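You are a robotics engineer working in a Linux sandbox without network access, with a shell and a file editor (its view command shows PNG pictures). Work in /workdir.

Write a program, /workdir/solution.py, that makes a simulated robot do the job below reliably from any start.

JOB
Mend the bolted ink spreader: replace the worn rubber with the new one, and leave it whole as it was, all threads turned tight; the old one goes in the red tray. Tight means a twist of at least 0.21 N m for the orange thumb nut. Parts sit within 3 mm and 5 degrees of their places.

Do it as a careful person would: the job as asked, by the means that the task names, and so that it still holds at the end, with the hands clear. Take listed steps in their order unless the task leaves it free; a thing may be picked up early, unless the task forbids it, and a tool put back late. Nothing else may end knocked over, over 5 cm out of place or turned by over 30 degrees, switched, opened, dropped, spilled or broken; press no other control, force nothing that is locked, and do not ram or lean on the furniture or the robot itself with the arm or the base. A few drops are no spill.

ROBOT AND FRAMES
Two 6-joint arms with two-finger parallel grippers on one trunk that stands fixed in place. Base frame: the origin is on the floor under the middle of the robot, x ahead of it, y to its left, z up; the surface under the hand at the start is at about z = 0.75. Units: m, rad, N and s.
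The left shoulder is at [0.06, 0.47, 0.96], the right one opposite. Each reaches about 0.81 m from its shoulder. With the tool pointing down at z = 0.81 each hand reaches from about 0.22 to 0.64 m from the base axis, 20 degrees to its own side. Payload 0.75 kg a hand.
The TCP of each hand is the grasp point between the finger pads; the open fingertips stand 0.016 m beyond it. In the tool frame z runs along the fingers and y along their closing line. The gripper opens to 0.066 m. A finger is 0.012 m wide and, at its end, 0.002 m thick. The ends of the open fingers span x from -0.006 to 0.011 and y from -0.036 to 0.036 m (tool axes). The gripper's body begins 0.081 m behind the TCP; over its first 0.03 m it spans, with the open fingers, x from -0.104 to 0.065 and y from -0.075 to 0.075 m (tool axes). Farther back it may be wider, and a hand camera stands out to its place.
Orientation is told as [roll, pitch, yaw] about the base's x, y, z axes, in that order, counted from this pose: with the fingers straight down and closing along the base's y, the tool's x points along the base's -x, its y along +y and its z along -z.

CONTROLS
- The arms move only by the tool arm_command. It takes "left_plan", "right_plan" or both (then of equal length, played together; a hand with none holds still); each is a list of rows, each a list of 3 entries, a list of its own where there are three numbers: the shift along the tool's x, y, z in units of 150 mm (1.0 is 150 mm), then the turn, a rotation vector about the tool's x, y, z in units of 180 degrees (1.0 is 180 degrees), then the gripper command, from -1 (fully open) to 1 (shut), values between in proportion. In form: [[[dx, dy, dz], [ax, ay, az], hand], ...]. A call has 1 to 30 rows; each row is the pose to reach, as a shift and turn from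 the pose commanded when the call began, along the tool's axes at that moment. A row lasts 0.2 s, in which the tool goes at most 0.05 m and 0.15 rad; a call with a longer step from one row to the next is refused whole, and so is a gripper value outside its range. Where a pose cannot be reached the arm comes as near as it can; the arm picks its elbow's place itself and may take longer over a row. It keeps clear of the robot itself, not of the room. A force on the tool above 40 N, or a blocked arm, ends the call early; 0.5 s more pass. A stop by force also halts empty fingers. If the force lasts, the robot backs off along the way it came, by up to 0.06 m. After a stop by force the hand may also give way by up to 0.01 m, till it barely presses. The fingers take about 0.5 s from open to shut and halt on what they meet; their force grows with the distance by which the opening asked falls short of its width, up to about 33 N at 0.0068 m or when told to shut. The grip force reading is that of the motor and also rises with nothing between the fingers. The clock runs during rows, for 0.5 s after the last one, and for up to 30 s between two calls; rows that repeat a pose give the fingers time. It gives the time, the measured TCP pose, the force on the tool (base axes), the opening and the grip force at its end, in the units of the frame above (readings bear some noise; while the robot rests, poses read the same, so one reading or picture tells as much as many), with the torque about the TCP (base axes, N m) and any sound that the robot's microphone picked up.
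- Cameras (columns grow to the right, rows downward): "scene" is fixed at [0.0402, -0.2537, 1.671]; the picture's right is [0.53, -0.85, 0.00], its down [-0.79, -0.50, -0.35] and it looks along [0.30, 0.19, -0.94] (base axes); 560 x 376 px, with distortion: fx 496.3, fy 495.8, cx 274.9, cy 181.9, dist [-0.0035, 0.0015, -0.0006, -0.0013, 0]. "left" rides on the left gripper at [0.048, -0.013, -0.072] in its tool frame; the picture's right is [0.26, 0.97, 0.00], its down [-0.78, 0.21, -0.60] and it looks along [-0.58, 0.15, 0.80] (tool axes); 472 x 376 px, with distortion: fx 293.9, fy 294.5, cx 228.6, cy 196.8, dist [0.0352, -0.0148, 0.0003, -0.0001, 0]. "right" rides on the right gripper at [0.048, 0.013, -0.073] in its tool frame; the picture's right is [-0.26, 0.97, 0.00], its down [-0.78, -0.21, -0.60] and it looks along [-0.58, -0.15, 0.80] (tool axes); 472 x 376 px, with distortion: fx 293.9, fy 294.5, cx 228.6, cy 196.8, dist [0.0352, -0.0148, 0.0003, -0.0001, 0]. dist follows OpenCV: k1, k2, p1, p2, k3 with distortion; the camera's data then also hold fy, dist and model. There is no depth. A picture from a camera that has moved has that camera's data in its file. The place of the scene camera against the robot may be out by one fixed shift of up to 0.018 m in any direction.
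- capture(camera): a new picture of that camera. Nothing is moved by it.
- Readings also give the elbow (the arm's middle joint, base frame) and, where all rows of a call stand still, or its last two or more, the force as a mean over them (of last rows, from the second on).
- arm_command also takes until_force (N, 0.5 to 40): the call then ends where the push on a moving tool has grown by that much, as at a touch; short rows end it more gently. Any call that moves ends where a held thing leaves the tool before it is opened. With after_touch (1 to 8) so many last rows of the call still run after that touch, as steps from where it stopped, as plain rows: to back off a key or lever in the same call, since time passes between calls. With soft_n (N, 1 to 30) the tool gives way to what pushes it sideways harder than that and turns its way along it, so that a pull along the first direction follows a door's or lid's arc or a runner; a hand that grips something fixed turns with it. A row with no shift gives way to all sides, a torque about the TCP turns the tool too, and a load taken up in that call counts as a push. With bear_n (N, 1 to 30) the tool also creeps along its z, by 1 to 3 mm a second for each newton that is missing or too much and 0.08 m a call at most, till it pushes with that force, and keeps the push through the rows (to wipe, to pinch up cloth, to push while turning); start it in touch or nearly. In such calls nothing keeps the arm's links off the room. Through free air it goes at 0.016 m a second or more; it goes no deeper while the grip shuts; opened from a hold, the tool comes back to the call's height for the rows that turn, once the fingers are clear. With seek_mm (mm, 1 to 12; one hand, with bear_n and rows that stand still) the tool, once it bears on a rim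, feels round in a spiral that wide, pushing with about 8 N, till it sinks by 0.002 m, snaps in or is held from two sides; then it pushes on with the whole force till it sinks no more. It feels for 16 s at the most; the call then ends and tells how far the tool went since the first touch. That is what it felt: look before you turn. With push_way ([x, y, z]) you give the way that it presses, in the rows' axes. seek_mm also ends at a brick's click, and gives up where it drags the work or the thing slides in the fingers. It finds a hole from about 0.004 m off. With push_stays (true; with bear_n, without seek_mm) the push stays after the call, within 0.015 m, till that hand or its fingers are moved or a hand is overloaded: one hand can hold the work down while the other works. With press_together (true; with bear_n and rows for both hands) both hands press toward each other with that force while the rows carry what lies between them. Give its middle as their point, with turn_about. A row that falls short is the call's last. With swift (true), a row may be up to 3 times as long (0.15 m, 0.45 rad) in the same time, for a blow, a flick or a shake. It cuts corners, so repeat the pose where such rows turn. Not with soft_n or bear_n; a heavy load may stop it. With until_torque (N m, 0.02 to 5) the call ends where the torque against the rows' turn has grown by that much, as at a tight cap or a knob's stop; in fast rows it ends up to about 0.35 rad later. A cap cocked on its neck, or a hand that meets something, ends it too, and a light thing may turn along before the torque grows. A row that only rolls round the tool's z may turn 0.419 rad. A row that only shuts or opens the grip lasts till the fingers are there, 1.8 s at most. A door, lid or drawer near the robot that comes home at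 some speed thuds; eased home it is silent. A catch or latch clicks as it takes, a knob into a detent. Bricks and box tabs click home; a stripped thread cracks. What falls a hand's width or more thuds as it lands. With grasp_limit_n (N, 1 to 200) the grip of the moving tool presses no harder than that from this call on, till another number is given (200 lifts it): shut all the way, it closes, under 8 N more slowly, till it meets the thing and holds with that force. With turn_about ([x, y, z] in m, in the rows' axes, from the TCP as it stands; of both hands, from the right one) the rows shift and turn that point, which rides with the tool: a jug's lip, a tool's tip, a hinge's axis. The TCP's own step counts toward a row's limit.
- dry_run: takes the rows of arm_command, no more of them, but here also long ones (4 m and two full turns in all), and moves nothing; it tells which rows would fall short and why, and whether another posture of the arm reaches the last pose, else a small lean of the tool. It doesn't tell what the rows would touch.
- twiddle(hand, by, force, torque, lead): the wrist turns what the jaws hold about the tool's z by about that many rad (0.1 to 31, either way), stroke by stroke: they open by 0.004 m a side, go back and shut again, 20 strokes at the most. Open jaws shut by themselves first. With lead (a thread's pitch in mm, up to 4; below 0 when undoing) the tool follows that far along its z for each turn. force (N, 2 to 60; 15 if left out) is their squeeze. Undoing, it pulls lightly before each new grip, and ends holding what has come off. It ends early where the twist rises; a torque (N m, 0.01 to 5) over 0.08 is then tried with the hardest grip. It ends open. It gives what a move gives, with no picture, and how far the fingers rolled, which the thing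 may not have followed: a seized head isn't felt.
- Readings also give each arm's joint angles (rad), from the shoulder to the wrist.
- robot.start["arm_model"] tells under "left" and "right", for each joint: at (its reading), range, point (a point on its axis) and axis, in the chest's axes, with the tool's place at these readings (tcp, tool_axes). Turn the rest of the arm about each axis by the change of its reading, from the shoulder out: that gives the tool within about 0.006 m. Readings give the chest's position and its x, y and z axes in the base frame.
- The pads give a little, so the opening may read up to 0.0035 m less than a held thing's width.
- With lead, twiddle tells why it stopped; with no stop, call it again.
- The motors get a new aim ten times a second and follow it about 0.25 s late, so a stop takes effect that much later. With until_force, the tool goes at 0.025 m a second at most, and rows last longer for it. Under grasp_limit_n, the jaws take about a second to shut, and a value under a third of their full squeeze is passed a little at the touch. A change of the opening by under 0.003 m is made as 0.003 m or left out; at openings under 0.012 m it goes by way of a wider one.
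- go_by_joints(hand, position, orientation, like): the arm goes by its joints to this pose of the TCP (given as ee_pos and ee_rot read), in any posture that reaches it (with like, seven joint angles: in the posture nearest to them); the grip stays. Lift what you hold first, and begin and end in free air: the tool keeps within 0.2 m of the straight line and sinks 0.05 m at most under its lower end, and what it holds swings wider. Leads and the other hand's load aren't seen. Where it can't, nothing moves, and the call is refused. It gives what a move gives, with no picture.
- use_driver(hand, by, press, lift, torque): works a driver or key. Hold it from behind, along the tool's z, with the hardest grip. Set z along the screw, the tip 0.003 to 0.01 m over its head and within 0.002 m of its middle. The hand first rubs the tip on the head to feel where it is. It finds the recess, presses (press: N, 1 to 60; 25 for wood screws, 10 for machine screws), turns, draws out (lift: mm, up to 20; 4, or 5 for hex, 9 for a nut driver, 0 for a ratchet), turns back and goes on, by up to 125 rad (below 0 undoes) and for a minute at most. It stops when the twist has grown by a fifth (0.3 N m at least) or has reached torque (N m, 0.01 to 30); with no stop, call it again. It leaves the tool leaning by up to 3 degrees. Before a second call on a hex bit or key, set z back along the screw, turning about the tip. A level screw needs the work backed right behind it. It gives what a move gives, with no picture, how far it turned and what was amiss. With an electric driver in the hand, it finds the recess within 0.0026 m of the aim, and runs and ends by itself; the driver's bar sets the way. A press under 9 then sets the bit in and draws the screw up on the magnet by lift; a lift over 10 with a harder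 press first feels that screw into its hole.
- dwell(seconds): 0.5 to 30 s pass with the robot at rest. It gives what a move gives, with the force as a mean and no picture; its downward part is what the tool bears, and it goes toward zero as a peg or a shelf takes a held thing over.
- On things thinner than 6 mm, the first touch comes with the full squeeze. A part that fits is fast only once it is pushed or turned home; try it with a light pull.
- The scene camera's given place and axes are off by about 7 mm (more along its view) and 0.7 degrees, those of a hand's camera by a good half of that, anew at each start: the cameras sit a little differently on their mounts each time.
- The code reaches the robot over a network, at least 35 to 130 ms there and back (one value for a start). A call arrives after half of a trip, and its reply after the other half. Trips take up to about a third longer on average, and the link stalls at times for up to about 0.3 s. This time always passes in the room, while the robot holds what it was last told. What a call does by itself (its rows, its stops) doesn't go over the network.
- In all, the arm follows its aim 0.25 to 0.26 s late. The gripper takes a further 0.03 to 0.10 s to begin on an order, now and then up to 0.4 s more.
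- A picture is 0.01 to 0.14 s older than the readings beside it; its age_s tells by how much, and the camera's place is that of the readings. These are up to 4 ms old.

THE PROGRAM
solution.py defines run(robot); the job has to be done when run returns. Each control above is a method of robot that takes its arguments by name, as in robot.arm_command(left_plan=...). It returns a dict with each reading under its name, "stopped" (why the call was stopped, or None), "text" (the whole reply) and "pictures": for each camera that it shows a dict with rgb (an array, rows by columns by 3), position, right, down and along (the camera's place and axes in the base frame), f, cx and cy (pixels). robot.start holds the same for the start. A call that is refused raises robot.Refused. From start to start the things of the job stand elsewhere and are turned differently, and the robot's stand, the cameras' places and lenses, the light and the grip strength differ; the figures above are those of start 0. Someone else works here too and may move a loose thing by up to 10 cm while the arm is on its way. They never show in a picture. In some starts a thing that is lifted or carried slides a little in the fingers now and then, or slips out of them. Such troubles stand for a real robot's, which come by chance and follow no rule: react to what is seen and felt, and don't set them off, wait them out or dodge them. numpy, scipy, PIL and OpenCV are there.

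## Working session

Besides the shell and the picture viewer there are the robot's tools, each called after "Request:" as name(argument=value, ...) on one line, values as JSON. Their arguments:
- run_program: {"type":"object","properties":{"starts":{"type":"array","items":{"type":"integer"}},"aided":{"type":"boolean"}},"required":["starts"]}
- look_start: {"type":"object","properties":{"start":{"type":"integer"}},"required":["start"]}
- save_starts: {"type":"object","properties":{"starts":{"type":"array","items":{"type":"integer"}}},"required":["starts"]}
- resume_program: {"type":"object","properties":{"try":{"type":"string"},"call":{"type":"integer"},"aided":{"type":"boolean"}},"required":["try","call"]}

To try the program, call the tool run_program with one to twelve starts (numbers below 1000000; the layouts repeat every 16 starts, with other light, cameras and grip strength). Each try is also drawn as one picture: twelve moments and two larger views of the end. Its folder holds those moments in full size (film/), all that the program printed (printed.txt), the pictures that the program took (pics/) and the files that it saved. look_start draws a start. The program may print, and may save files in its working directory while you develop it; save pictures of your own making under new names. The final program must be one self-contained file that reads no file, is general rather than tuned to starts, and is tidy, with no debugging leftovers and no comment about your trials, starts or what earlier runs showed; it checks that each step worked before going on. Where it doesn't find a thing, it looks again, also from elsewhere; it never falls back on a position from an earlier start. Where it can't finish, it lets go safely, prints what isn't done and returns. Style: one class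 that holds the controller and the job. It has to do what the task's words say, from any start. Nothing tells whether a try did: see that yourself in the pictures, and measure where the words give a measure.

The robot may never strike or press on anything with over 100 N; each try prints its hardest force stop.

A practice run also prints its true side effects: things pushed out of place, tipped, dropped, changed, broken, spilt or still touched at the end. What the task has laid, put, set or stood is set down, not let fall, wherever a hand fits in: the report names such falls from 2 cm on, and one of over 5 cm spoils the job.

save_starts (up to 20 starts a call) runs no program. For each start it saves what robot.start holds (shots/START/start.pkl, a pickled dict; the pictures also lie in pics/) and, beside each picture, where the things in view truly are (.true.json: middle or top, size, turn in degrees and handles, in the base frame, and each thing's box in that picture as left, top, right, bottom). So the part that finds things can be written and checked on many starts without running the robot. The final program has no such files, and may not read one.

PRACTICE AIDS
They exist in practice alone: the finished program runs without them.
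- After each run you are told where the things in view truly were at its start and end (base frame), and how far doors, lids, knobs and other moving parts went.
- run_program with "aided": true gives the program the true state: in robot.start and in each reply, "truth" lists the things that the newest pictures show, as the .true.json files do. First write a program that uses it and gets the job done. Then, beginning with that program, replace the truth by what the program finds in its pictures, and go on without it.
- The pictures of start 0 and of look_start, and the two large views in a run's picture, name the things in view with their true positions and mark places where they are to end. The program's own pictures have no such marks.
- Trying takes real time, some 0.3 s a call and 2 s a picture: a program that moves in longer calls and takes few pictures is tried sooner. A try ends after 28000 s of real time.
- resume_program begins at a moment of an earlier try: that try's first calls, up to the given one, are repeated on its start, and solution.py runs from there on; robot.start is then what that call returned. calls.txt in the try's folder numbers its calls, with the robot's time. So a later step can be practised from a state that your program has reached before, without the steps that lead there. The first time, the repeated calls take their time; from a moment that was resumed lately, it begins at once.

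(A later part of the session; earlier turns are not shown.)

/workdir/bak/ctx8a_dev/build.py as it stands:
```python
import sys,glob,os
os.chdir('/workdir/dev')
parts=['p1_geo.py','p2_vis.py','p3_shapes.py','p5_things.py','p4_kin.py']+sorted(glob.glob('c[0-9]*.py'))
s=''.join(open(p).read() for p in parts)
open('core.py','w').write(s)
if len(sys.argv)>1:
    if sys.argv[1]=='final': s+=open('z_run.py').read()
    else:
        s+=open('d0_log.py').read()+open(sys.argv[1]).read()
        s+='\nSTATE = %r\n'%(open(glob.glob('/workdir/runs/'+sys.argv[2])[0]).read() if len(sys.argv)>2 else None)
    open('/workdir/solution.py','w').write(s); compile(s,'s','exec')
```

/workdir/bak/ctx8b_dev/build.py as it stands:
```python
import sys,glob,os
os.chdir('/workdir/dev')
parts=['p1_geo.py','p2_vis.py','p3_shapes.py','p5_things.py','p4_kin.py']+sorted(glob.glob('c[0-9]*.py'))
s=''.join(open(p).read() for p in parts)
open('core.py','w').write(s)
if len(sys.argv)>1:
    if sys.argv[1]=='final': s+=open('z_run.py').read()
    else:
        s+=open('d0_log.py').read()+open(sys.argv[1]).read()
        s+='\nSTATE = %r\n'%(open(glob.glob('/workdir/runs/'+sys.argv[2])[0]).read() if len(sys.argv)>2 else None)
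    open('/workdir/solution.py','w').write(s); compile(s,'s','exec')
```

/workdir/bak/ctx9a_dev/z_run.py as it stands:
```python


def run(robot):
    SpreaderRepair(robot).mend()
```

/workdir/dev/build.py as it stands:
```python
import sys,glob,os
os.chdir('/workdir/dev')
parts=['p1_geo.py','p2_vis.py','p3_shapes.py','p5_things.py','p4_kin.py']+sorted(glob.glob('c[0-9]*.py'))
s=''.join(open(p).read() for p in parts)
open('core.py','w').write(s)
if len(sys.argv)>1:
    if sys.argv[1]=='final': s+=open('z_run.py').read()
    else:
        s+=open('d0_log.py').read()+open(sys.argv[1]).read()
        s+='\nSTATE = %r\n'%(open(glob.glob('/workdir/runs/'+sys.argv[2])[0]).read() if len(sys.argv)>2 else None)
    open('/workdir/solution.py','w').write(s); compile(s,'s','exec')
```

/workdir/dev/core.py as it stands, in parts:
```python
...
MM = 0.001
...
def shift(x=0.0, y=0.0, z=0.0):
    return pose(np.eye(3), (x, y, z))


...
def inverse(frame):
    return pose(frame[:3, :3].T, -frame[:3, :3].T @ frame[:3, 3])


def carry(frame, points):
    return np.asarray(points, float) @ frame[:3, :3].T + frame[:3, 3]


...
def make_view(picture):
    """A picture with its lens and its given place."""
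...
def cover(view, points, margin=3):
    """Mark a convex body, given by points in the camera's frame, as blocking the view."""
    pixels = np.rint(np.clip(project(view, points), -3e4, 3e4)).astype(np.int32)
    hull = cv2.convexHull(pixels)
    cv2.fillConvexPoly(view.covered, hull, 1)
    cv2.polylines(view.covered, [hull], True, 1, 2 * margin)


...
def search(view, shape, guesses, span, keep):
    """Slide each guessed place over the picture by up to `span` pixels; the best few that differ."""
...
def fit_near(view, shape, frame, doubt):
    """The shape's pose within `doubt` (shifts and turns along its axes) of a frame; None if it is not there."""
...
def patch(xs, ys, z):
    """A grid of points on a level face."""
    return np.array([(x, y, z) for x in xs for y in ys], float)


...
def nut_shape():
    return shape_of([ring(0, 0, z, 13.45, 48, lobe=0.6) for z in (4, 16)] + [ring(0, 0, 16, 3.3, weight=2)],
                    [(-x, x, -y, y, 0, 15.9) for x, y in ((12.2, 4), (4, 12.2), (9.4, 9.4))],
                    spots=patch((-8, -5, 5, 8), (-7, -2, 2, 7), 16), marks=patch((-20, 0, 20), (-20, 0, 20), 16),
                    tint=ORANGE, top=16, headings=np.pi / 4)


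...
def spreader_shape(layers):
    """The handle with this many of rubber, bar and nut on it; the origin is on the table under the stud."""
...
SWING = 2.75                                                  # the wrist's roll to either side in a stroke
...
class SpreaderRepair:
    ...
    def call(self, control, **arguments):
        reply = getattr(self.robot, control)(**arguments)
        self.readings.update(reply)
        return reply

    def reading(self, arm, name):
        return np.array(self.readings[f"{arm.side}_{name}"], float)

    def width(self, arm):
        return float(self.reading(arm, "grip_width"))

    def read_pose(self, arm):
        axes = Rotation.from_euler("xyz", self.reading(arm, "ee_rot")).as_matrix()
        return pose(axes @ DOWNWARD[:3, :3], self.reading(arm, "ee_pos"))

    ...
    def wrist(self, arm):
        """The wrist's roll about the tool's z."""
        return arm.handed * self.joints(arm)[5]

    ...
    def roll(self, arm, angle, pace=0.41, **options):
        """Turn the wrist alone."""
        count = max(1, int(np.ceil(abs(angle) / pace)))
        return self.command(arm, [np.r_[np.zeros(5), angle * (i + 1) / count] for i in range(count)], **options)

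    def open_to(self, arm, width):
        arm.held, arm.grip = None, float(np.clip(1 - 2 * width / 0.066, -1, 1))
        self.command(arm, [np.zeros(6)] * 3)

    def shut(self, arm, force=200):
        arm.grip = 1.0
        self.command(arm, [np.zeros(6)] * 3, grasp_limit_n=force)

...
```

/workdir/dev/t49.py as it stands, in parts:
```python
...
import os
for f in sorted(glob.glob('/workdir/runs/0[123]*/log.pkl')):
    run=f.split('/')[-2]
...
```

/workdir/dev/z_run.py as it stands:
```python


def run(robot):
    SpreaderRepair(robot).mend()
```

```bash
cd /workdir; grep -v "dwell {" runs/036_start143/dev.txt | cut -c1-150
```

```text
[1 4s] move [ -60. -440.  240.] r [-0.17  0.9  -0.88 11.99 -3.7  -0.22] q6 -0.39 F [-0.4  0.8 -0.6] M [ 0.06 -0.08 -0.03] w 66.0 0.2
[2 7s] move [ 37. -10. 105.] l [-0.29  1.29 -2.11  6.8   2.    1.02] q6 -0.46 F [ 2.3 -3.5  0.2] M [ 0.11  0.06 -0.03] w 66.0 0.0
[5 12s] settle x3 l [ 0.09  1.04 -7.59 13.39  5.36 -2.56] q6 -0.46 F [ 6.  -8.7 -0.2] M [ 0.12  0.04 -0.01] w 66.0 0.1
[15 22s] dwell 
  z [97.1 97.2 97.3 97.4 97.5 97.6 97.7 97.9 98.2 98.3] 
  q2 [1038. 1038. 1038. 1038. 1037. 1037. 1037. 1037. 1035. 1035.] 
  q3 [578. 578. 579. 579. 579. 579. 581. 581. 581. 581.] 
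  q5 [1539. 1538. 1538. 1538. 1538. 1538. 1538. 1538. 1538. 1538.] 
  Fy [-8. -8. -7. -7. -7. -6. -6. -5. -4. -4.]
[27 31s] rows1 
  z [98.4 98.5 98.6 98.7 98.8 98.9 98.9 99.  99.1 99.2 99.3 99.4] 
  q2 [1035. 1035. 1035. 1035. 1035. 1033. 1033. 1033. 1033. 1033. 1033. 1033.] 
  q3 [581. 581. 583. 583. 583. 583. 583. 583. 583. 583. 583. 583.] 
  q5 [1538. 1538. 1538. 1538. 1538. 1538. 1536. 1536. 1536. 1536. 1536. 1536.] 
  Fy [-5. -4. -4. -4. -3. -4. -3. -3. -3. -3. -4. -3.]
[37 43s] rows3 
  z [ 99.5  99.7  99.8  99.9 100.  100.2 100.3 100.4 100.5 100.6] 
  q2 [1031. 1031. 1031. 1031. 1031. 1031. 1031. 1030. 1030. 1030.] 
  q3 [583. 583. 583. 583. 583. 583. 585. 585. 585. 585.] 
  q5 [1536. 1536. 1536. 1536. 1536. 1536. 1536. 1536. 1536. 1536.] 
  Fy [-3. -2. -2. -2. -2. -3. -1. -1. -3. -2.]
[47 53s] dwell 
  z [100.7 100.8 100.9 101.  101.1 101.2 101.3 101.4 101.4 101.5] 
  q2 [1030. 1030. 1030. 1030. 1030. 1030. 1030. 1028. 1028. 1028.] 
  q3 [585. 585. 585. 585. 585. 585. 585. 585. 585. 585.] 
  q5 [1536. 1536. 1536. 1536. 1536. 1536. 1536. 1536. 1536. 1536.] 
  Fy [-1. -2. -2. -2. -2. -2. -1. -2. -1. -1.]
[53 71s] rows12 
  z [101.7 101.8 102.  102.1 102.3 102.7] 
  q2 [1028. 1028. 1028. 1028. 1026. 1026.] 
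  q3 [585. 585. 585. 585. 585. 585.] 
  q5 [1536. 1536. 1536. 1536. 1536. 1536.] 
  Fy [-1. -1. -0. -1. -0. -0.]
[62 100s] roll 
  z [104.2 101.7 101.  102.1 102.1 102.  104.8 105.2] 
  q2 [1035. 1035. 1035. 1033. 1033. 1033. 1031. 1033.] 
  q3 [562. 571. 574. 572. 571. 572. 565. 564.] 
  q5 [1555. 1550. 1546. 1546. 1546. 1546. 1552. 1553.] 
  Fy [ 5. -0.  0.  3. -4. -3.  5.  3.]
[70 111s] grip 
  z [105.5 105.7 106.   99.6 100.  100.4 100.8 101. ] 
  q2 [1033. 1033. 1033. 1033. 1033. 1033. 1031. 1031.] 
  q3 [564. 562. 562. 579. 581. 579. 579. 579.] 
  q5 [1555. 1557. 1559. 1539. 1541. 1541. 1543. 1543.] 
  Fy [ 6.  3.  6. -8.  3.  1.  3.  0.]
[72 115s] move [ 10.   0. 105.] l [-0.61  1.36 -5.05  3.63  5.5  -6.56] q6 -0.48 F [ 4.  -7.1  0.2] M [0.12 0.05 0.02] w 60.1 0.0
[75 119s] settle x3 l [-0.85  0.25 -3.12  2.32  2.42 -2.28] q6 -0.49 F [ 2.7 -4.6  0.1] M [ 0.   -0.08  0.06] w 60.1 0.2
[85 130s] dwell 
  z [102.1 102.3 102.5 102.4 102.6 102.8 102.9 103.  103.2 103.3] 
  q2 [873. 873. 873. 873. 873. 873. 873. 873. 873. 873.] 
  q3 [883. 883. 883. 881. 881. 881. 881. 881. 881. 880.] 
  q5 [1389. 1389. 1389. 1389. 1389. 1389. 1391. 1391. 1391. 1391.] 
  Fy [-4.  1.  2.  1.  2.  1.  0.  0. -0.  0.]
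[97 139s] rows1 
  z [103.4 103.6 103.7 103.7 103.8 103.9 103.9 103.9 104.  104.  104.  104.1] 
  q2 [873. 873. 871. 871. 871. 871. 871. 871. 871. 871. 871. 871.] 
  q3 [880. 880. 880. 880. 880. 880. 880. 880. 880. 880. 880. 880.] 
  q5 [1391. 1391. 1391. 1391. 1391. 1391. 1391. 1391. 1391. 1391. 1391. 1391.] 
  Fy [-0.  0.  1. -0.  0. -2. -2. -2. -2. -2. -2. -2.]
[107 150s] rows3 
  z [104.1 104.4 104.4 104.5 104.5 104.6 104.6 104.7 104.8 104.8] 
  q2 [871. 871. 871. 871. 871. 869. 869. 869. 869. 869.] 
  q3 [880. 880. 880. 881. 881. 881. 881. 881. 881. 881.] 
  q5 [1391. 1391. 1391. 1391. 1391. 1391. 1391. 1391. 1391. 1391.] 
  Fy [-2. -1. -1. -1. -0. -1. -2. -2. -0. -2.]
[117 161s] dwell 
  z [104.9 104.9 104.9 104.9 104.9 105.  105.  105.1 105.1 105.1] 
  q2 [869. 869. 869. 869. 869. 869. 869. 869. 869. 869.] 
  q3 [881. 881. 881. 881. 881. 881. 881. 881. 881. 881.] 
  q5 [1391. 1391. 1391. 1391. 1391. 1391. 1391. 1391. 1391. 1391.] 
  Fy [-1. -1. -1. -1. -0. -0. -1. -1. -0. -1.]
[123 179s] rows12 
  z [105.2 105.3 105.4 105.5 105.6 105.7] 
  q2 [869. 867. 867. 867. 867. 867.] 
  q3 [881. 881. 881. 881. 881. 881.] 
  q5 [1391. 1391. 1391. 1391. 1391. 1391.] 
  Fy [-1. -1.  0. -0.  0. -0.]
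[132 208s] roll 
  z [104.9 106.5 106.4 105.9 108.3 105.4 104.6 106.2] 
  q2 [867. 867. 867. 867. 867. 867. 867. 866.] 
  q3 [885. 880. 880. 881. 874. 883. 887. 881.] 
  q5 [1386. 1398. 1393. 1388. 1395. 1386. 1384. 1389.] 
  Fy [-2.  3. -5. -5.  3. -5. -3. -5.]
[140 218s] grip 
  z [105.2 105.3 105.3 105.4 105.5 105.5 105.6 105.7] 
  q2 [866. 866. 866. 866. 866. 866. 866. 866.] 
  q3 [885. 887. 885. 887. 887. 885. 887. 885.] 
  q5 [1384. 1384. 1384. 1384. 1384. 1384. 1384. 1384.] 
  Fy [ 1. -1.  0. -1. -1.  1. -1.  0.]
```

```bash
cd /workdir/dev; cat > e27.py <<'E'
def experiment(x):
    arm = x.arms['left']
    def tell(tag):
        r = x.call('capture', camera='left')
        T = {t['name']: t for t in r['truth']}
        print(tag, 'tool', x.read_pose(arm)[:3, 3] * 1e3, 'w %.1f' % (x.width(arm) * 1e3), x.reading(arm, 'contact_force'), [(n, np.array(T[n]['centre']) * 1e3, T[n]['tilt']) for n in ('orange thumb nut', 'clamp bar') if n in T])
    tell('before')
    arm.grip = 1.0
    x.open_to(arm, 0.044); tell('open')
E
python3 build.py e27.py
```

```text
(no output)
```

Request:
resume_program(try="034_start135", call=313, aided=true)

```text
start 135: the program ran to its end; ended at 611 s after 3 calls; force stops 0; side effects: sq nut is still touched; picture: runs/037_start135/film.png
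truly, at the start (base frame, m): new rubber middle [0.396, 0.272, 0.77], turned 68.0 degrees; clamp bar middle [0.455, 0.04, 0.789], turned -90.0 degrees; orange thumb nut middle [0.455, 0.04, 0.802], turned -90.0 degrees; worn rubber middle [0.444, 0.04, 0.779], turned -90.0 degrees; red tray top [0.436, -0.19, 0.754], turned -72.0 degrees; red tray middle [0.436, -0.19, 0.764], turned -72.0 degrees; spreader handle middle [0.486, 0.04, 0.783], turned -90.0 degrees; spreader jig middle [0.475, 0.04, 0.762], turned -90.0 degrees; spares board middle [0.436, 0.278, 0.758], turned -91.0 degrees; spreader leaflet middle [0.685, 0.01, 0.883], turned -90.0 degrees
truly, at the end (base frame, m): new rubber middle [0.445, 0.039, 0.779], turned -90.0 degrees; clamp bar middle [0.457, 0.038, 0.789], turned -90.0 degrees; orange thumb nut middle [0.473, 0.04, 0.802], turned -90.0 degrees; worn rubber middle [0.436, -0.189, 0.758], turned -162.0 degrees; spreader handle middle [0.487, 0.039, 0.783], turned -90.0 degrees; spreader jig middle [0.475, 0.04, 0.762], turned -90.0 degrees; spreader leaflet middle [0.685, 0.01, 0.883], turned -90.0 degrees; red tray middle [0.437, -0.189, 0.764], turned -72.0 degrees; spares board middle [0.436, 0.278, 0.758], turned -91.0 degrees; cardboard sheet middle [0.425, -0.54, 0.752], turned -90.0 degrees; rubber band middle [0.508, -0.381, 0.751], turned -90.0 degrees; rubber band middle [0.53, -0.455, 0.754], turned -90.0 degrees; rubber band middle [0.532, -0.451, 0.752], turned -90.0 degrees; rubber band middle [0.539, -0.45, 0.755], turned -90.0 degrees; rubber band middle [0.538, -0.449, 0.751], turned -90.0 degrees; cardboard disc middle [0.533, -0.51, 0.751], turned -90.0 degrees
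before tool [455.   26.9 825.2] w 26.8 [ 0.5 -1.3  2.4] [('orange thumb nut', array([458.,  37., 812.]), 1), ('clamp bar', array([457.,  38., 789.]), 0)]
open tool [455.2  27.  825.3] w 43.8 [ 1.3 -2.4 -0.1] [('orange thumb nut', array([473.,  40., 802.]), 89), ('clamp bar', array([457.,  38., 789.]), 0)]
calls 3 clock 610.4 real 9
```

```bash
cd /workdir/dev; cat > e27.py <<'E'
def experiment(x):
    arm = x.arms['left']
    def tell(tag):
        r = x.call('capture', camera='left')
        T = {t['name']: t for t in r['truth']}
        print(tag, 'tool', x.read_pose(arm)[:3, 3] * 1e3, 'w %.1f' % (x.width(arm) * 1e3), x.reading(arm, 'contact_force'), [(np.array(T[n]['centre']) * 1e3, T[n]['tilt']) for n in ('orange thumb nut', 'clamp bar') if n in T], x.readings['clock'])
    def go(rows, **o):
        r = x.call('arm_command', left_plan=[[[0, 0, s[2] / .15], [0, 0, s[5] / np.pi], arm.grip] for s in rows], **o)
        print(o, r['stopped'], '|', ' / '.join(l for l in r['text'].split('\n') if l and not l.startswith(('left_', 'right_', 'chest', 'clock', 'left joints'))))
    arm.grip = 1.0
    go([np.zeros(6)] * 3, bear_n=5, seek_mm=3); tell('seek1')
    go([np.zeros(6)] * 3, bear_n=5, seek_mm=3); tell('seek2')
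    w = x.wrist(arm); print('wrist', w)
    n = int(abs(-2.75 - w) / .41) + 1
    go([np.r_[np.zeros(5), (-2.75 - w) * (i + 1) / n] for i in range(n)], bear_n=3); tell('back')
    for k in range(2):
        go([np.r_[np.zeros(5), 5.5 * (i + 1) / 14] for i in range(14)], bear_n=3, until_torque=.1); tell('stroke')
        x.open_to(arm, .04); tell('open')
        go([np.r_[np.zeros(5), -5.5 * (i + 1) / 14] for i in range(14)]); tell('back')
        x.shut(arm, 15); tell('shut')
E
python3 build.py e27.py
```

```text
(no output)
```

Request:
resume_program(try="034_start135", call=313, aided=true)

```text
start 135: the program ran to its end; ended at 659 s after 22 calls; force stops 1, the hardest at 40 N; side effects: none; picture: runs/038_start135/film.png
truly, at the start (base frame, m): new rubber middle [0.396, 0.272, 0.77], turned 68.0 degrees; clamp bar middle [0.455, 0.04, 0.789], turned -90.0 degrees; orange thumb nut middle [0.455, 0.04, 0.802], turned -90.0 degrees; worn rubber middle [0.444, 0.04, 0.779], turned -90.0 degrees; red tray top [0.436, -0.19, 0.754], turned -72.0 degrees; red tray middle [0.436, -0.19, 0.764], turned -72.0 degrees; spreader handle middle [0.486, 0.04, 0.783], turned -90.0 degrees; spreader jig middle [0.475, 0.04, 0.762], turned -90.0 degrees; spares board middle [0.436, 0.278, 0.758], turned -91.0 degrees; spreader leaflet middle [0.685, 0.01, 0.883], turned -90.0 degrees
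truly, at the end (base frame, m): new rubber middle [0.456, 0.015, 0.779], turned -49.0 degrees; clamp bar middle [0.464, 0.022, 0.789], turned -49.0 degrees; orange thumb nut middle [0.478, -0.005, 0.802], turned 34.0 degrees; worn rubber middle [0.436, -0.189, 0.758], turned -162.0 degrees; spreader handle middle [0.489, 0.042, 0.783], turned -49.0 degrees; spreader jig middle [0.48, 0.035, 0.762], turned -48.0 degrees; spreader leaflet middle [0.695, 0.011, 0.883], turned -90.0 degrees; red tray middle [0.437, -0.189, 0.764], turned -72.0 degrees; spares board middle [0.436, 0.278, 0.758], turned -91.0 degrees; cardboard sheet middle [0.425, -0.54, 0.752], turned -90.0 degrees; rubber band middle [0.508, -0.381, 0.751], turned -90.0 degrees; foam offcut middle [0.685, 0.294, 0.752], its own corners [[0.608, 0.375, 0.752], [0.595, 0.232, 0.752], [0.759, 0.237, 0.752], [0.776, 0.334, 0.752]], 100% lying open; rubber band middle [0.53, -0.455, 0.754], turned -90.0 degrees; rubber band middle [0.532, -0.451, 0.752], turned -90.0 degrees; rubber band middle [0.539, -0.45, 0.755], turned -90.0 degrees; rubber band middle [0.538, -0.449, 0.751], turned -90.0 degrees
ides; the commanded pose is now the measured one | the left tool went since the first touch: [0.0056, -0.0034, -0.0073] / stopped in row 3 (left hand): it sank and bears again, or is held from two sides; the commanded pose is now the measured one
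seek2 tool [464.3  20.2 816.3] w 26.0 [ 4.6 -6.3  2.7] [(array([467.,  32., 805.]), 23), (array([457.,  40., 789.]), 0)] 633.5
wrist -2.4290661138335037
{'bear_n': 3} None | 
back tool [464.7  20.  818.2] w 26.0 [ 2.3 -3.2  0.8] [(array([467.,  32., 807.]), 23), (array([457.,  40., 789.]), 0)] 634.4
{'bear_n': 3, 'until_torque': 0.1} None | 
stroke tool [456.3   9.5 814.6] w 25.6 [ 2.2 -3.9  6.5] [(array([456.,  19., 804.]), 19), (array([457.,  40., 789.]), 0)] 638.3
open tool [458.5  12.  812.8] w 39.4 [ 2.3 -5.1  4.3] [(array([453.,  20., 802.]), 0), (array([457.,  40., 789.]), 0)] 639.8
{} stopped in row 8 (left hand): the force on the tool passed its limit at 40 N (the readings are from after the stop); the commanded pose is now the measured one | stops so far: 1, the hardest at 40 N / stopped in row 8 (left hand): the force on the tool passed its limit at 40 N (the readings are from after the stop); the commanded pose is now the measured one
back tool [476.9  42.  811.6] w 39.8 [ 3.6 -4.7  4.9] [(array([455.,  17., 802.]), 0), (array([458.,  35., 789.]), 0)] 642.1
shut tool [476.1  42.  812. ] w 1.0 [-5.2  4.9 -0.4] [(array([455.,  17., 802.]), 0), (array([458.,  35., 789.]), 0)] 645.0
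{'bear_n': 3, 'until_torque': 0.1} None | left hand out of reach, approached as far as the arm can: row 7 (row 7: joint 6 at its end (1 is at the shoulder); short by 0.0 m and 0.105 rad) / stops so far: 1, the hardest at 40 N
stroke tool [479.4  39.7 799.6] w 1.0 [ 1.8 -2.2  0.8] [(array([455.,  17., 802.]), 0), (array([458.,  35., 789.]), 0)] 647.1
open tool [477.2  37.2 799.8] w 9.2 [ 4.2 -3.2  5.6] [(array([454.,  16., 802.]), 1), (array([456.,  34., 789.]), 1)] 653.2
{} stopped in row 6 (left hand): the arm was blocked (hand on something outside); the commanded pose is now the measured one | stops so far: 2, the hardest at 40 N / stopped in row 6 (left hand): the arm was blocked (hand on something outside); the commanded pose is now the measured one
back tool [472.1  34.4 800.2] w 40.4 [-3.9  1.   6. ] [(array([478.,  -7., 802.]), 0), (array([465.,  20., 789.]), 0)] 654.9
shut tool [472.8  34.2 802.1] w 0.6 [-1.8  1.2  0.9] [(array([478.,  -5., 802.]), 0), (array([464.,  22., 789.]), 0)] 658.5
calls 22 clock 658.5 real 197
```

```bash
cd /workdir; cp bak/final_033.py solution.py; cd dev; cat > t50.py <<'E'
import sys,pickle,glob,json
from core import *
np.set_printoptions(precision=1, suppress=True, linewidth=200)
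nut=nut_shape(); sp=spreader_shape(2)
def load(p):
    d=json.load(open(p[:-4]+'.json')); d=d.get('camera',d) if isinstance(d.get('camera'),dict) else d
    d['rgb']=cv2.imread(p)[...,::-1].copy(); return make_view(d)
for p,stud in (('034_start143/pics/300_right',(.405,-.01)),('034_start143/pics/303_right',(.405,-.01)),('037_start135/pics/*',(.455,.04)),('034_start135/pics/350_left',(.455,.04))):
    f=sorted(glob.glob('/workdir/runs/'+p+'.png'))[0]
    v=load(f); v.covered=(v.smooth.max(2)<45).astype(np.uint8); v.covered=cv2.dilate(cv2.morphologyEx(v.covered,cv2.MORPH_OPEN,np.ones((9,9))),np.ones((5,5)))
    S=shift(*stud,.75)
    n=fit_near(v,nut,S@shift(z=.05),np.array([.03,.03,.02,.12,.1,.4])) if '350' not in p else None
    if n: cover(v,carry(inverse(v.camera)@n.frame,patch((-13.5,13.5),(-13.5,13.5),16)*MM)); cover(v,carry(inverse(v.camera)@n.frame,patch((-13.5,13.5),(-13.5,13.5),0)*MM))
    s=fit_near(v,sp,S,np.array([.03,.03,.02,.12,.1,.12]))
    print(f[-30:], n and n.match, s and (s.match,s.share), n and s and (inverse(s.frame)@n.frame)[:3,3]*1e3, s and np.sqrt(np.diag(np.linalg.inv(s.firmness)))*1e3)
E
python3 t50.py
cat > t51.py <<'E'
import glob,re
import numpy as np
for f in sorted(glob.glob('/workdir/runs/0[123]*/dev.txt')):
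    run=f.split('/')[-2]
    if int(run[:3])<17: continue
    L=open(f).read().split('\n'); hold=None; spz=None; out=[]
    for i,l in enumerate(L):
        m=re.search(r'held (\S+ \S+) \S+ \S+ \[([^\]]*)\]',l)
        if m: hold=(m.group(1),[float(a) for a in m.group(2).split()])
        m=re.search(r'sight spreader \S+ (\S+) \S+ \[([^\]]*)\]',l)
        if m: spz=(float(m.group(1)),float(m.group(2).split()[2]))
        m=re.search(r'creep \[([^\]]*)\] \S+ (\w) \[([^\]]*)\]',l)
        if m and hold and hold[0]=='thumb nut' and float(m.group(1).split()[2])<72:
            e=[float(a) for a in m.group(3).split()]
            ok='TROUBLE' not in L[i+1]
            out.append('%s%.1f/%.1f(%.2f)'%('' if ok else 'X',47.8+e[2],47.8+e[2]+spz[1],spz[0]))
    if out: print(run[:3],run[9:],*out,end=' | ')
E
python3 t51.py
```

```text
34_start143/pics/300_right.png 0.8909063744304612 (np.float64(0.7427366874406309), np.float64(0.4141654390932886)) [ 0.4  0.5 50.6] [0.4 0.1 0.2 3.1 7.9 1.8]
34_start143/pics/303_right.png 0.8990298983604554 (np.float64(0.6951443161864632), np.float64(0.4078522002717625)) [ 0.4  0.5 50.5] [0.3 0.1 0.2 4.1 7.9 1.8]
037_start135/pics/359_left.png 0.9030705236744383 (np.float64(0.8290656393876672), np.float64(0.4220153615655634)) [ 1.1 -1.2 54.3] [0.2 0.2 0.3 3.4 4.8 1.2]
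034_start135/pics/350_left.png None None None None
017 17 49.9/49.9(0.56) | 017 18 49.9/49.6(0.59) | 017 19 49.6/50.2(0.59) | 017 20 49.5/50.5(0.69) | 017 22 49.9/50.4(0.65) | 017 24 50.0/50.0(0.42) | 017 25 50.1/50.1(0.62) | 017 26 49.9/50.3(0.52) | 017 27 50.4/49.8(0.37) | 017 28 49.7/50.0(0.49) | 017 31 49.7/50.6(0.59) | 021 22 50.7/50.4(0.50) | 021 29 50.7/49.8(0.52) | 021 34 50.4/50.4(0.52) | 021 38 50.2/50.1(0.51) | 021 46 50.3/50.2(0.48) | 021 59 51.2/49.9(0.40) | 021 60 50.0/49.9(0.47) | 021 71 X54.9/53.8(0.43) 51.6/50.1(0.42) | 021 74 50.0/49.8(0.59) | 022 39 50.9/49.6(0.52) | 024 32 49.0/49.6(0.50) | 024 35 50.8/50.7(0.73) | 024 36 50.9/50.0(0.65) | 024 37 50.7/50.1(0.48) | 026 44 50.4/50.0(0.59) | 027 33 50.3/50.0(0.63) | 028 42 49.0/49.5(0.61) | 029 112 50.2/50.2(0.65) | 029 113 49.9/49.8(0.55) | 029 115 X54.2/54.3(0.62) 49.6/50.0(0.64) | 029 116 48.8/50.1(0.81) | 029 118 50.4/50.0(0.59) | 029 119 X52.3/54.5(0.75) 49.2/50.3(0.77) | 031 114 48.6/48.9(0.48) | 032 117 50.5/50.5(0.60) | 035 135 50.6/49.2(0.37) | 035 143 49.8/50.0(0.71) | 
```

```bash
cd /workdir/dev; cat > e27.py <<'E'
def experiment(x):
    arm = x.arms['right']
    def tell(tag):
        r = x.call('capture', camera='right')
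        T = {t['name']: t for t in r['truth']}
        print(tag, 'tool', x.read_pose(arm)[:3, 3] * 1e3, 'w %.1f' % (x.width(arm) * 1e3), x.reading(arm, 'contact_force'), [(np.array(T[n]['centre']) * 1e3, T[n]['tilt']) for n in ('orange thumb nut', 'clamp bar') if n in T])
    tell('before')
    arm.grip = 1.0
    x.open_to(arm, 0.04); tell('open')
    x.roll(arm, -SWING - x.wrist(arm)); tell('back')
E
python3 build.py e27.py
```

```text
(no output)
```

Request:
resume_program(try="034_start143", call=275, aided=true)

```text
start 143: the program ran to its end; ended at 546 s after 5 calls; force stops 0; side effects: none; picture: runs/039_start143/film.png
truly, at the start (base frame, m): new rubber middle [0.391, 0.273, 0.771], turned -111.0 degrees; clamp bar middle [0.405, -0.01, 0.789], turned -90.0 degrees; orange thumb nut middle [0.405, -0.01, 0.802], turned -90.0 degrees; worn rubber middle [0.394, -0.01, 0.779], turned -90.0 degrees; red tray top [0.389, -0.212, 0.754], turned -89.0 degrees; red tray middle [0.389, -0.212, 0.764], turned -89.0 degrees; spreader handle middle [0.436, -0.01, 0.783], turned -90.0 degrees; spreader jig middle [0.425, -0.01, 0.762], turned -90.0 degrees; spreader leaflet middle [0.635, -0.04, 0.883], turned -90.0 degrees; spares board middle [0.41, 0.25, 0.758], turned -92.0 degrees; rubber band middle [0.458, -0.431, 0.751], turned -90.0 degrees; cord offcut middle [0.511, -0.432, 0.752]; jar lid middle [0.564, -0.476, 0.813], turned -90.0 degrees; pigment jar middle [0.564, -0.476, 0.784], turned -90.0 degrees; rubber band middle [0.489, -0.5, 0.755], turned -90.0 degrees; rubber band middle [0.488, -0.499, 0.751], turned -90.0 degrees
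truly, at the end (base frame, m): new rubber middle [0.393, -0.011, 0.779], turned -90.0 degrees; clamp bar middle [0.404, -0.011, 0.789], turned -90.0 degrees; orange thumb nut middle [0.431, 0.019, 0.798], turned -93.0 degrees; worn rubber middle [0.389, -0.212, 0.758], turned -179.0 degrees; spreader handle middle [0.435, -0.01, 0.783], turned -90.0 degrees; spreader jig middle [0.425, -0.01, 0.762], turned -90.0 degrees; red tray middle [0.389, -0.211, 0.764], turned -89.0 degrees; spreader leaflet middle [0.635, -0.04, 0.883], turned -90.0 degrees; spares board middle [0.41, 0.25, 0.758], turned -92.0 degrees; cloth scrap middle [0.526, 0.408, 0.751], its own corners [[0.499, 0.454, 0.751], [0.504, 0.391, 0.751], [0.543, 0.364, 0.751], [0.563, 0.424, 0.751]], 100% lying open; foam offcut middle [0.635, 0.244, 0.752], its own corners [[0.558, 0.325, 0.752], [0.545, 0.182, 0.752], [0.709, 0.187, 0.752], [0.726, 0.284, 0.752]], 100% lying open; flowered cloth middle [0.643, 0.311, 0.753], its own corners [[0.535, 0.425, 0.753], [0.525, 0.222, 0.751], [0.739, 0.28, 0.756], [0.715, 0.372, 0.752]], 100% lying open; rubber band middle [0.458, -0.431, 0.751], turned -90.0 degrees; lead connector middle [0.738, -0.289, 0.755], turned 95.0 degrees; cord offcut middle [0.511, -0.432, 0.752]
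before tool [404.5 -11.3 827.2] w 26.7 [0.3 1.3 0.2] [(array([405.,  -7., 814.]), 1), (array([404., -11., 789.]), 0)]
open tool [405.1 -11.5 826.4] w 39.6 [1.3 2.2 0.1] [(array([431.,  19., 798.]), 128), (array([404., -11., 789.]), 0)]
back tool [404.2 -10.4 827. ] w 39.6 [1.4 2.3 1. ] [(array([431.,  19., 798.]), 128), (array([404., -11., 789.]), 0)]
calls 5 clock 546.0 real 14
```

```bash
cd /workdir/dev; ls; wc -l p*.py c*.py z_run.py; cat build.py; cat c3_hand.py
```

```text
ba.py
base.py
build.py
c1_arm.py
c2_look.py
c3_hand.py
c4_job.py
core.py
d0_log.py
dv.py
e1.py
e10.py
e11.py
e12.py
e13.py
e14.py
e2.py
e20.py
e21.py
e22.py
e23.py
e24.py
e25.py
e26.py
e27.py
e3.py
e4.py
e5.py
e6.py
e7.py
e8.py
e9.py
ed.py
fit0.py
fits3.pkl
kin.py
mounts3.pkl
moves.pkl
p1_geo.py
p2_vis.py
p3_shapes.py
p4_kin.py
p5_things.py
play.py
plot.py
sh.py
steps.pkl
t1.py
t10.py
t11.py
t12.py
t13.py
t14.py
t15.py
t16.py
t17.py
t18.py
t19.py
t2.py
t20.py
t21.py
t22.py
t23.py
t24.py
t25.py
t26.py
t27.py
t28.py
t29.py
t3.py
t30.py
t31.py
t32.py
t33.py
t34.py
t35.py
t36.py
t37.py
t38.py
t39.py
t4.py
t40.py
t41.py
t42.py
t43.py
t44.py
t45.py
t46.py
t47.py
t48.py
t49.py
t5.py
t50.py
t51.py
t6.py
t6b.py
t7.py
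t8.py
t9.py
tools.py
traydata.pkl
z_run.py
    73 p1_geo.py
   252 p2_vis.py
    55 p3_shapes.py
   129 p4_kin.py
   119 p5_things.py
    22 play.py
    11 plot.py
   213 c1_arm.py
   155 c2_look.py
   248 c3_hand.py
   204 c4_job.py
  1448 core.py
     4 z_run.py
  2933 total
import sys,glob,os
os.chdir('/workdir/dev')
parts=['p1_geo.py','p2_vis.py','p3_shapes.py','p5_things.py','p4_kin.py']+sorted(glob.glob('c[0-9]*.py'))
s=''.join(open(p).read() for p in parts)
open('core.py','w').write(s)
if len(sys.argv)>1:
    if sys.argv[1]=='final': s+=open('z_run.py').read()
    else:
        s+=open('d0_log.py').read()+open(sys.argv[1]).read()
        s+='\nSTATE = %r\n'%(open(glob.glob('/workdir/runs/'+sys.argv[2])[0]).read() if len(sys.argv)>2 else None)
    open('/workdir/solution.py','w').write(s); compile(s,'s','exec')

    # ------------------------------------------------------------ handling

    def crowding(self, part, points):
        """How many millimetres these points reach into the things round a part."""
        things = (self.spreader, self.tray, self.nut, self.bar, self.worn, self.new)
        return max(intrusion(points, thing) for thing in things if thing is not part and thing.frame is not None) / MM

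    def grips(self, part, frame):
        """Ways to hold a part that lies at a frame, as (cost, the tool's pose in the part's frame)."""
        symmetry, alongs, back = (8, [0.0], 0.0) if part is self.nut else (2, np.arange(-4, 5) * 0.01, 3 * MM)
        ways = [(abs(along) / 0.02 + abs(lean) / 0.15,
                 turned @ shift(y=along, z=part.tips + 5 * MM * abs(lean)) @ spin(x=lean)
                 @ hand_pose(0, 0, 0.016, np.pi / 2) @ shift(x=-back))
                for turned in turns_of(np.eye(4), symmetry) for along in alongs for lean in np.arange(-3, 4) * 0.12]
        sweep = finger_sweep(part)
        return [(price + self.crowding(part, carry(frame @ grip, sweep)), grip) for price, grip in ways]

    def drag(self, part, way):
        """Press the shut fingertips on a part and draw it along a level way."""
        top = part.frame @ shift(z=part.shape.top)
        choices = [(arm, levelled(top, top[2, 3] + 2 * MM) @ hand_pose(0, 0, 0.016, yaw) @ shift(x=-4 * MM))
                   for arm in (self.working, self.other(self.working)) for yaw in (np.pi / 2, -np.pi / 2)]
        arm, target = min(choices, key=lambda choice: (not within_reach(*choice), leaflet_overlap(choice[1])))
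        part.sure = False
        self.travel(arm, target)
        self.shut(arm)
        self.move(arm, target, 0.01)
        self.settle(arm, target, 1.5 * MM, 2 * MM, tries=4)
        slide = gap(target, shift(*way) @ target)
        self.command(arm, [slide * max(0, row) / 12 for row in range(-10, 13)], bear_n=4)
        self.rise(arm)
        self.open_to(arm, 0.066)

    def make_room(self, part):
        """If a part lies so near something that the fingers have no room, drag it clear; returns whether it did."""
        def cost(way):
            frame = shift(*way) @ part.frame
            return (min(price for price, _ in self.grips(part, frame))
                    + self.crowding(part, carry(frame, part.shape.spots * [1, 1, 0.5])))

        ways = np.array([(0.025, 0, 0), (-0.025, 0, 0), (0, 0.04, 0), (0, -0.04, 0)]) @ levelled(part.frame)[:3, :3].T
        way = min(ways, key=cost)
        helps = part.frame[2, 3] < 0.02 and cost(way) < cost(np.zeros(3)) - 2
        if helps:
            self.drag(part, way)
        return helps

    def plan(self, part, goal):
        """The handiest arm and grip to take a part to a goal in one go; None if there is none."""
        choices = []
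        for price, grip in self.grips(part, part.frame):
            start = part.frame @ grip
            price += sum(3 * np.exp(-length(gap(other, start) / ([0.015] * 3 + [0.5] * 3)) ** 2)
                         for _, other in part.failed)
            for place in goal.places:
                end = goal.base.frame @ place @ grip
                overlap = max(leaflet_overlap(start), leaflet_overlap(end))
                turning = 0.1 * length(gap(start, end)[3:])
                choices += [(price + 100 * overlap + turning + 0.3 * (arm is not self.working)
                             + 0.5 * sum(side == arm.side for side, _ in part.failed)
                             + 0.05 * length(gap(self.tool(arm), start)[3:])
                             + 10 * max(0.0, shoulder_span(arm, end[:3, 3]) - 0.55), arm, grip, place)
                            for arm in self.arms.values() if overlap < 0.035]
        for price, arm, grip, place in sorted(choices, key=lambda choice: choice[0]):
            poses = [frame @ grip for frame in (part.frame, goal.base.frame @ place)]
            if price <= goal.limit + 3 * len(part.failed) and all(
                    within_reach(arm, shift(z=rise) @ target) for target in poses for rise in (0, 0.1 - target[2, 3])):
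                return arm, grip
        return None

    def holds(self, arm, part):
        return abs(self.width(arm) + 1.5 * MM - part.width) < 3.5 * MM

    def pick(self, arm, part, grip):
        """Look at a part from close above, grip it, lift it and measure how it lies in the hand."""
        expected, part.sure = part.frame, False
        self.travel(arm, shift(z=0.045) @ expected @ grip @ shift(x=0.01))
        if not self.sight(part, self.look(arm), NEAR, expected[:2, 3]):
            raise Trouble(f"the {part.name} is not where it was")
        twins = turns_of(part.frame, round(2 * np.pi / part.shape.headings))
        part.frame = min(twins, key=lambda twin: length(gap(expected, twin)))
        if length((part.frame - expected)[:3, 3]) > 0.02 or length(gap(expected, part.frame)[3:]) > 0.4:
            raise Trouble(f"the {part.name} has moved")
        target, part.sure = part.frame @ grip, False
        part.failed.append((arm.side, target))
        self.open_to(arm, part.opening)
        above = target @ shift(z=-0.014)
        self.move(arm, above, 0.015)
        self.settle(arm, above, 2 * MM, 2 * MM)
        if gap(above, self.tool(arm))[2] < -6 * MM:
            raise Trouble(f"something is in the way to the {part.name}")
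        self.move(arm, target, 7 * MM)
        self.settle(arm, target, 1 * MM, 1 * MM, tries=5)
        if not self.sight(part, self.look(arm), CLOSE):
            raise Trouble(f"the {part.name} is not between the fingers")
        part.sure = False
        if gap(part.frame @ grip, self.tool(arm))[2] < -4 * MM:
            raise Trouble(f"the fingers do not get down beside the {part.name}")
        self.shut(arm, 15 if part is self.nut else 200)
        if not self.holds(arm, part):
            raise Trouble(f"the {part.name} was not gripped")
        self.take(arm, part)
        self.rise(arm)
        self.check_hold(arm)
        part.failed.pop()

    def take(self, arm, part):
        """Note how a part that has just been gripped lies in the hand."""
        arm.held, arm.hold, arm.misses = part, inverse(self.tool(arm)) @ part.frame, 0
        arm.hold[1, 3] = 0.0

    def check_hold(self, arm):
        view = self.look(arm)
        if not (self.holds(arm, arm.held) and view.held):
            raise Trouble(f"the {arm.held.name} is not well in the hand")
        return view

    def handiest(self, arm, goal):
        """The place of a goal that the hand reaches best, as it holds the part."""
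        def cost(place):
            target = goal.base.frame @ place @ inverse(arm.hold)
            return (10 * (not within_reach(arm, target)) + 100 * leaflet_overlap(target)
                    + 0.1 * length(gap(self.tool(arm), target)[3:]))

        return min(goal.places, key=cost)

    def face_goal(self, arm, base, place):
        """Bring the held part beside its place on a base, and measure both in one picture."""
        used = []
        for attempt in range(4):
            over = self.raised(arm, base.frame @ place @ inverse(arm.hold))
            if base.shape is None:
                self.travel(arm, over)
                self.check_hold(arm)
                return
            choices = [(10 * length((x, y, z)), shift(x, y, z) @ over) for z in (0, 0.03, 0.06)
                       for x in np.arange(-4, 5) * 0.015 for y in np.arange(-3, 4) * 0.02]
            target = self.best_view(arm, carry(base.frame, base.shape.marks), choices, used)
            if target is None:
                break
            used.append(target)
            self.travel(arm, target)
            expected, view = base.frame[:2, 3], self.check_hold(arm)
            if base is self.spreader:
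                seen = self.sight(base, view, NEAR if attempt > 1 else IN_JIG)
            else:
                seen = self.sight(base, view, NEAR, expected if attempt else None)
            if seen and length(base.frame[:2, 3] - expected) < 0.02:
                return
        base.sure = base is self.spreader
        raise Trouble(f"the {base.name} is not seen")

    def lay(self, arm, frame):
        """Lower the held part to a frame; returns whether it got there."""
        target = frame @ inverse(arm.hold)
        self.travel(arm, target)
        self.move(arm, shift(z=0.012) @ target, 0.015)
        self.settle(arm, shift(z=0.012) @ target, 2 * MM, 2 * MM, tries=2)
        self.move(arm, shift(z=-1.5 * MM) @ target, 4 * MM)
        return length((self.tool(arm) - target)[:3, 3]) < 0.01

    def thread_on(self, arm, frame):
        """Lower the held part over the posts to a frame; returns whether it got there."""
        target, upward = frame @ inverse(arm.hold), frame[:3, 2]
        rise = STUD_TOP + 3.5 * MM - frame[2, 3]
        above = shift(*upward * rise) @ target
        self.move(arm, shift(z=6 * MM) @ above, 0.015)
        self.move(arm, above, 0.015)
        self.settle(arm, above, 0.5 * MM, tries=8)
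        self.creep(arm, shift(z=-1.5 * MM) @ target, -upward * (rise + 1.5 * MM))
        return self.tool(arm)[2, 3] - target[2, 3] < (3 if arm.held is self.nut else 7) * MM

    def let_go(self, arm):
        part = arm.held
        part.frame = self.tool(arm) @ arm.hold
        self.open_to(arm, part.opening)
        self.rise(arm)

    def set_down(self, arm):
        """Lay the held part at its resting place, by feel alone."""
        rest = arm.held.rest
        self.lay(arm, rest.base.frame @ self.handiest(arm, rest))
        self.let_go(arm)

    def put(self, arm, goal):
        """Put the held part at a goal and see where it has come to lie."""
        part, place = arm.held, self.handiest(arm, goal)
        self.face_goal(arm, goal.base, place)
        lower = self.thread_on if goal.base is self.spreader else self.lay
        if not lower(arm, goal.base.frame @ place):
            raise Trouble(f"the {part.name} does not get down to its place on the {goal.base.name}")
        self.let_go(arm)
        self.sight(part, self.look(arm), NEAR)
        goal.base.sure = goal.base is not self.tray

    def lies_at(self, part, goal):
        """Whether a part lies at a goal; it is looked for first if that is in doubt."""
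        self.locate(part)
        self.locate(goal.base)
        return any(np.all(np.abs(gap(goal.base.frame @ place, part.frame)) < goal.leeway) for place in goal.places)

    def bring(self, part, goal):
        """Take a part to a goal, by way of its resting place if no hand reaches both ends."""
        for _ in range(4):
            arm = self.working
            if not arm.held:
                if self.lies_at(part, goal):
                    return
                if self.make_room(part):
                    continue
                leg, found = goal, self.plan(part, goal)
                if not found:
                    leg, found = part.rest, self.plan(part, part.rest)
                if not found:
                    part.sure = False
                    raise Trouble(f"the {part.name} is out of reach")
                if leg.base is self.spreader:
                    self.prepare_for(part)
                arm, grip = found
                arm.goal = leg
                self.pick(arm, part, grip)
            self.put(arm, arm.goal)
        if not self.lies_at(part, goal):
            raise Trouble(f"the {part.name} does not stay in its place")

    def bring_bar(self, goal):
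        """Take the bar to a goal. If a fall has left it on its edge, it is first tipped over at its resting place."""
        bar, upright = self.bar, self.bar_on_edge
        if not (self.working.held or bar.sure or self.seek(bar)):
            bar.frame, upright.frame, upright.sure = None, shift(0.024, 0, 0.025), False
            self.bring(upright, upright.rest)
            self.drag(upright, (0.016, 0, 0))
            bar.frame = upright.frame
        self.bring(bar, goal)

    def recover(self, arm):
        """After a mishap: lift the hand clear; open it if it is empty, set down a load that keeps failing."""
        self.command(arm, [np.zeros(6)] * 3)
        if arm.held and self.width(arm) > 6 * MM:
            arm.misses += 1
            if arm.misses >= 3:
                self.set_down(arm)
        else:
            if arm.held:
                arm.held.frame = levelled(self.tool(arm) @ arm.hold, 0.01)
            self.open_to(arm, min(0.066, max(0.04, self.width(arm) + 0.012)))
        self.rise(arm)
```

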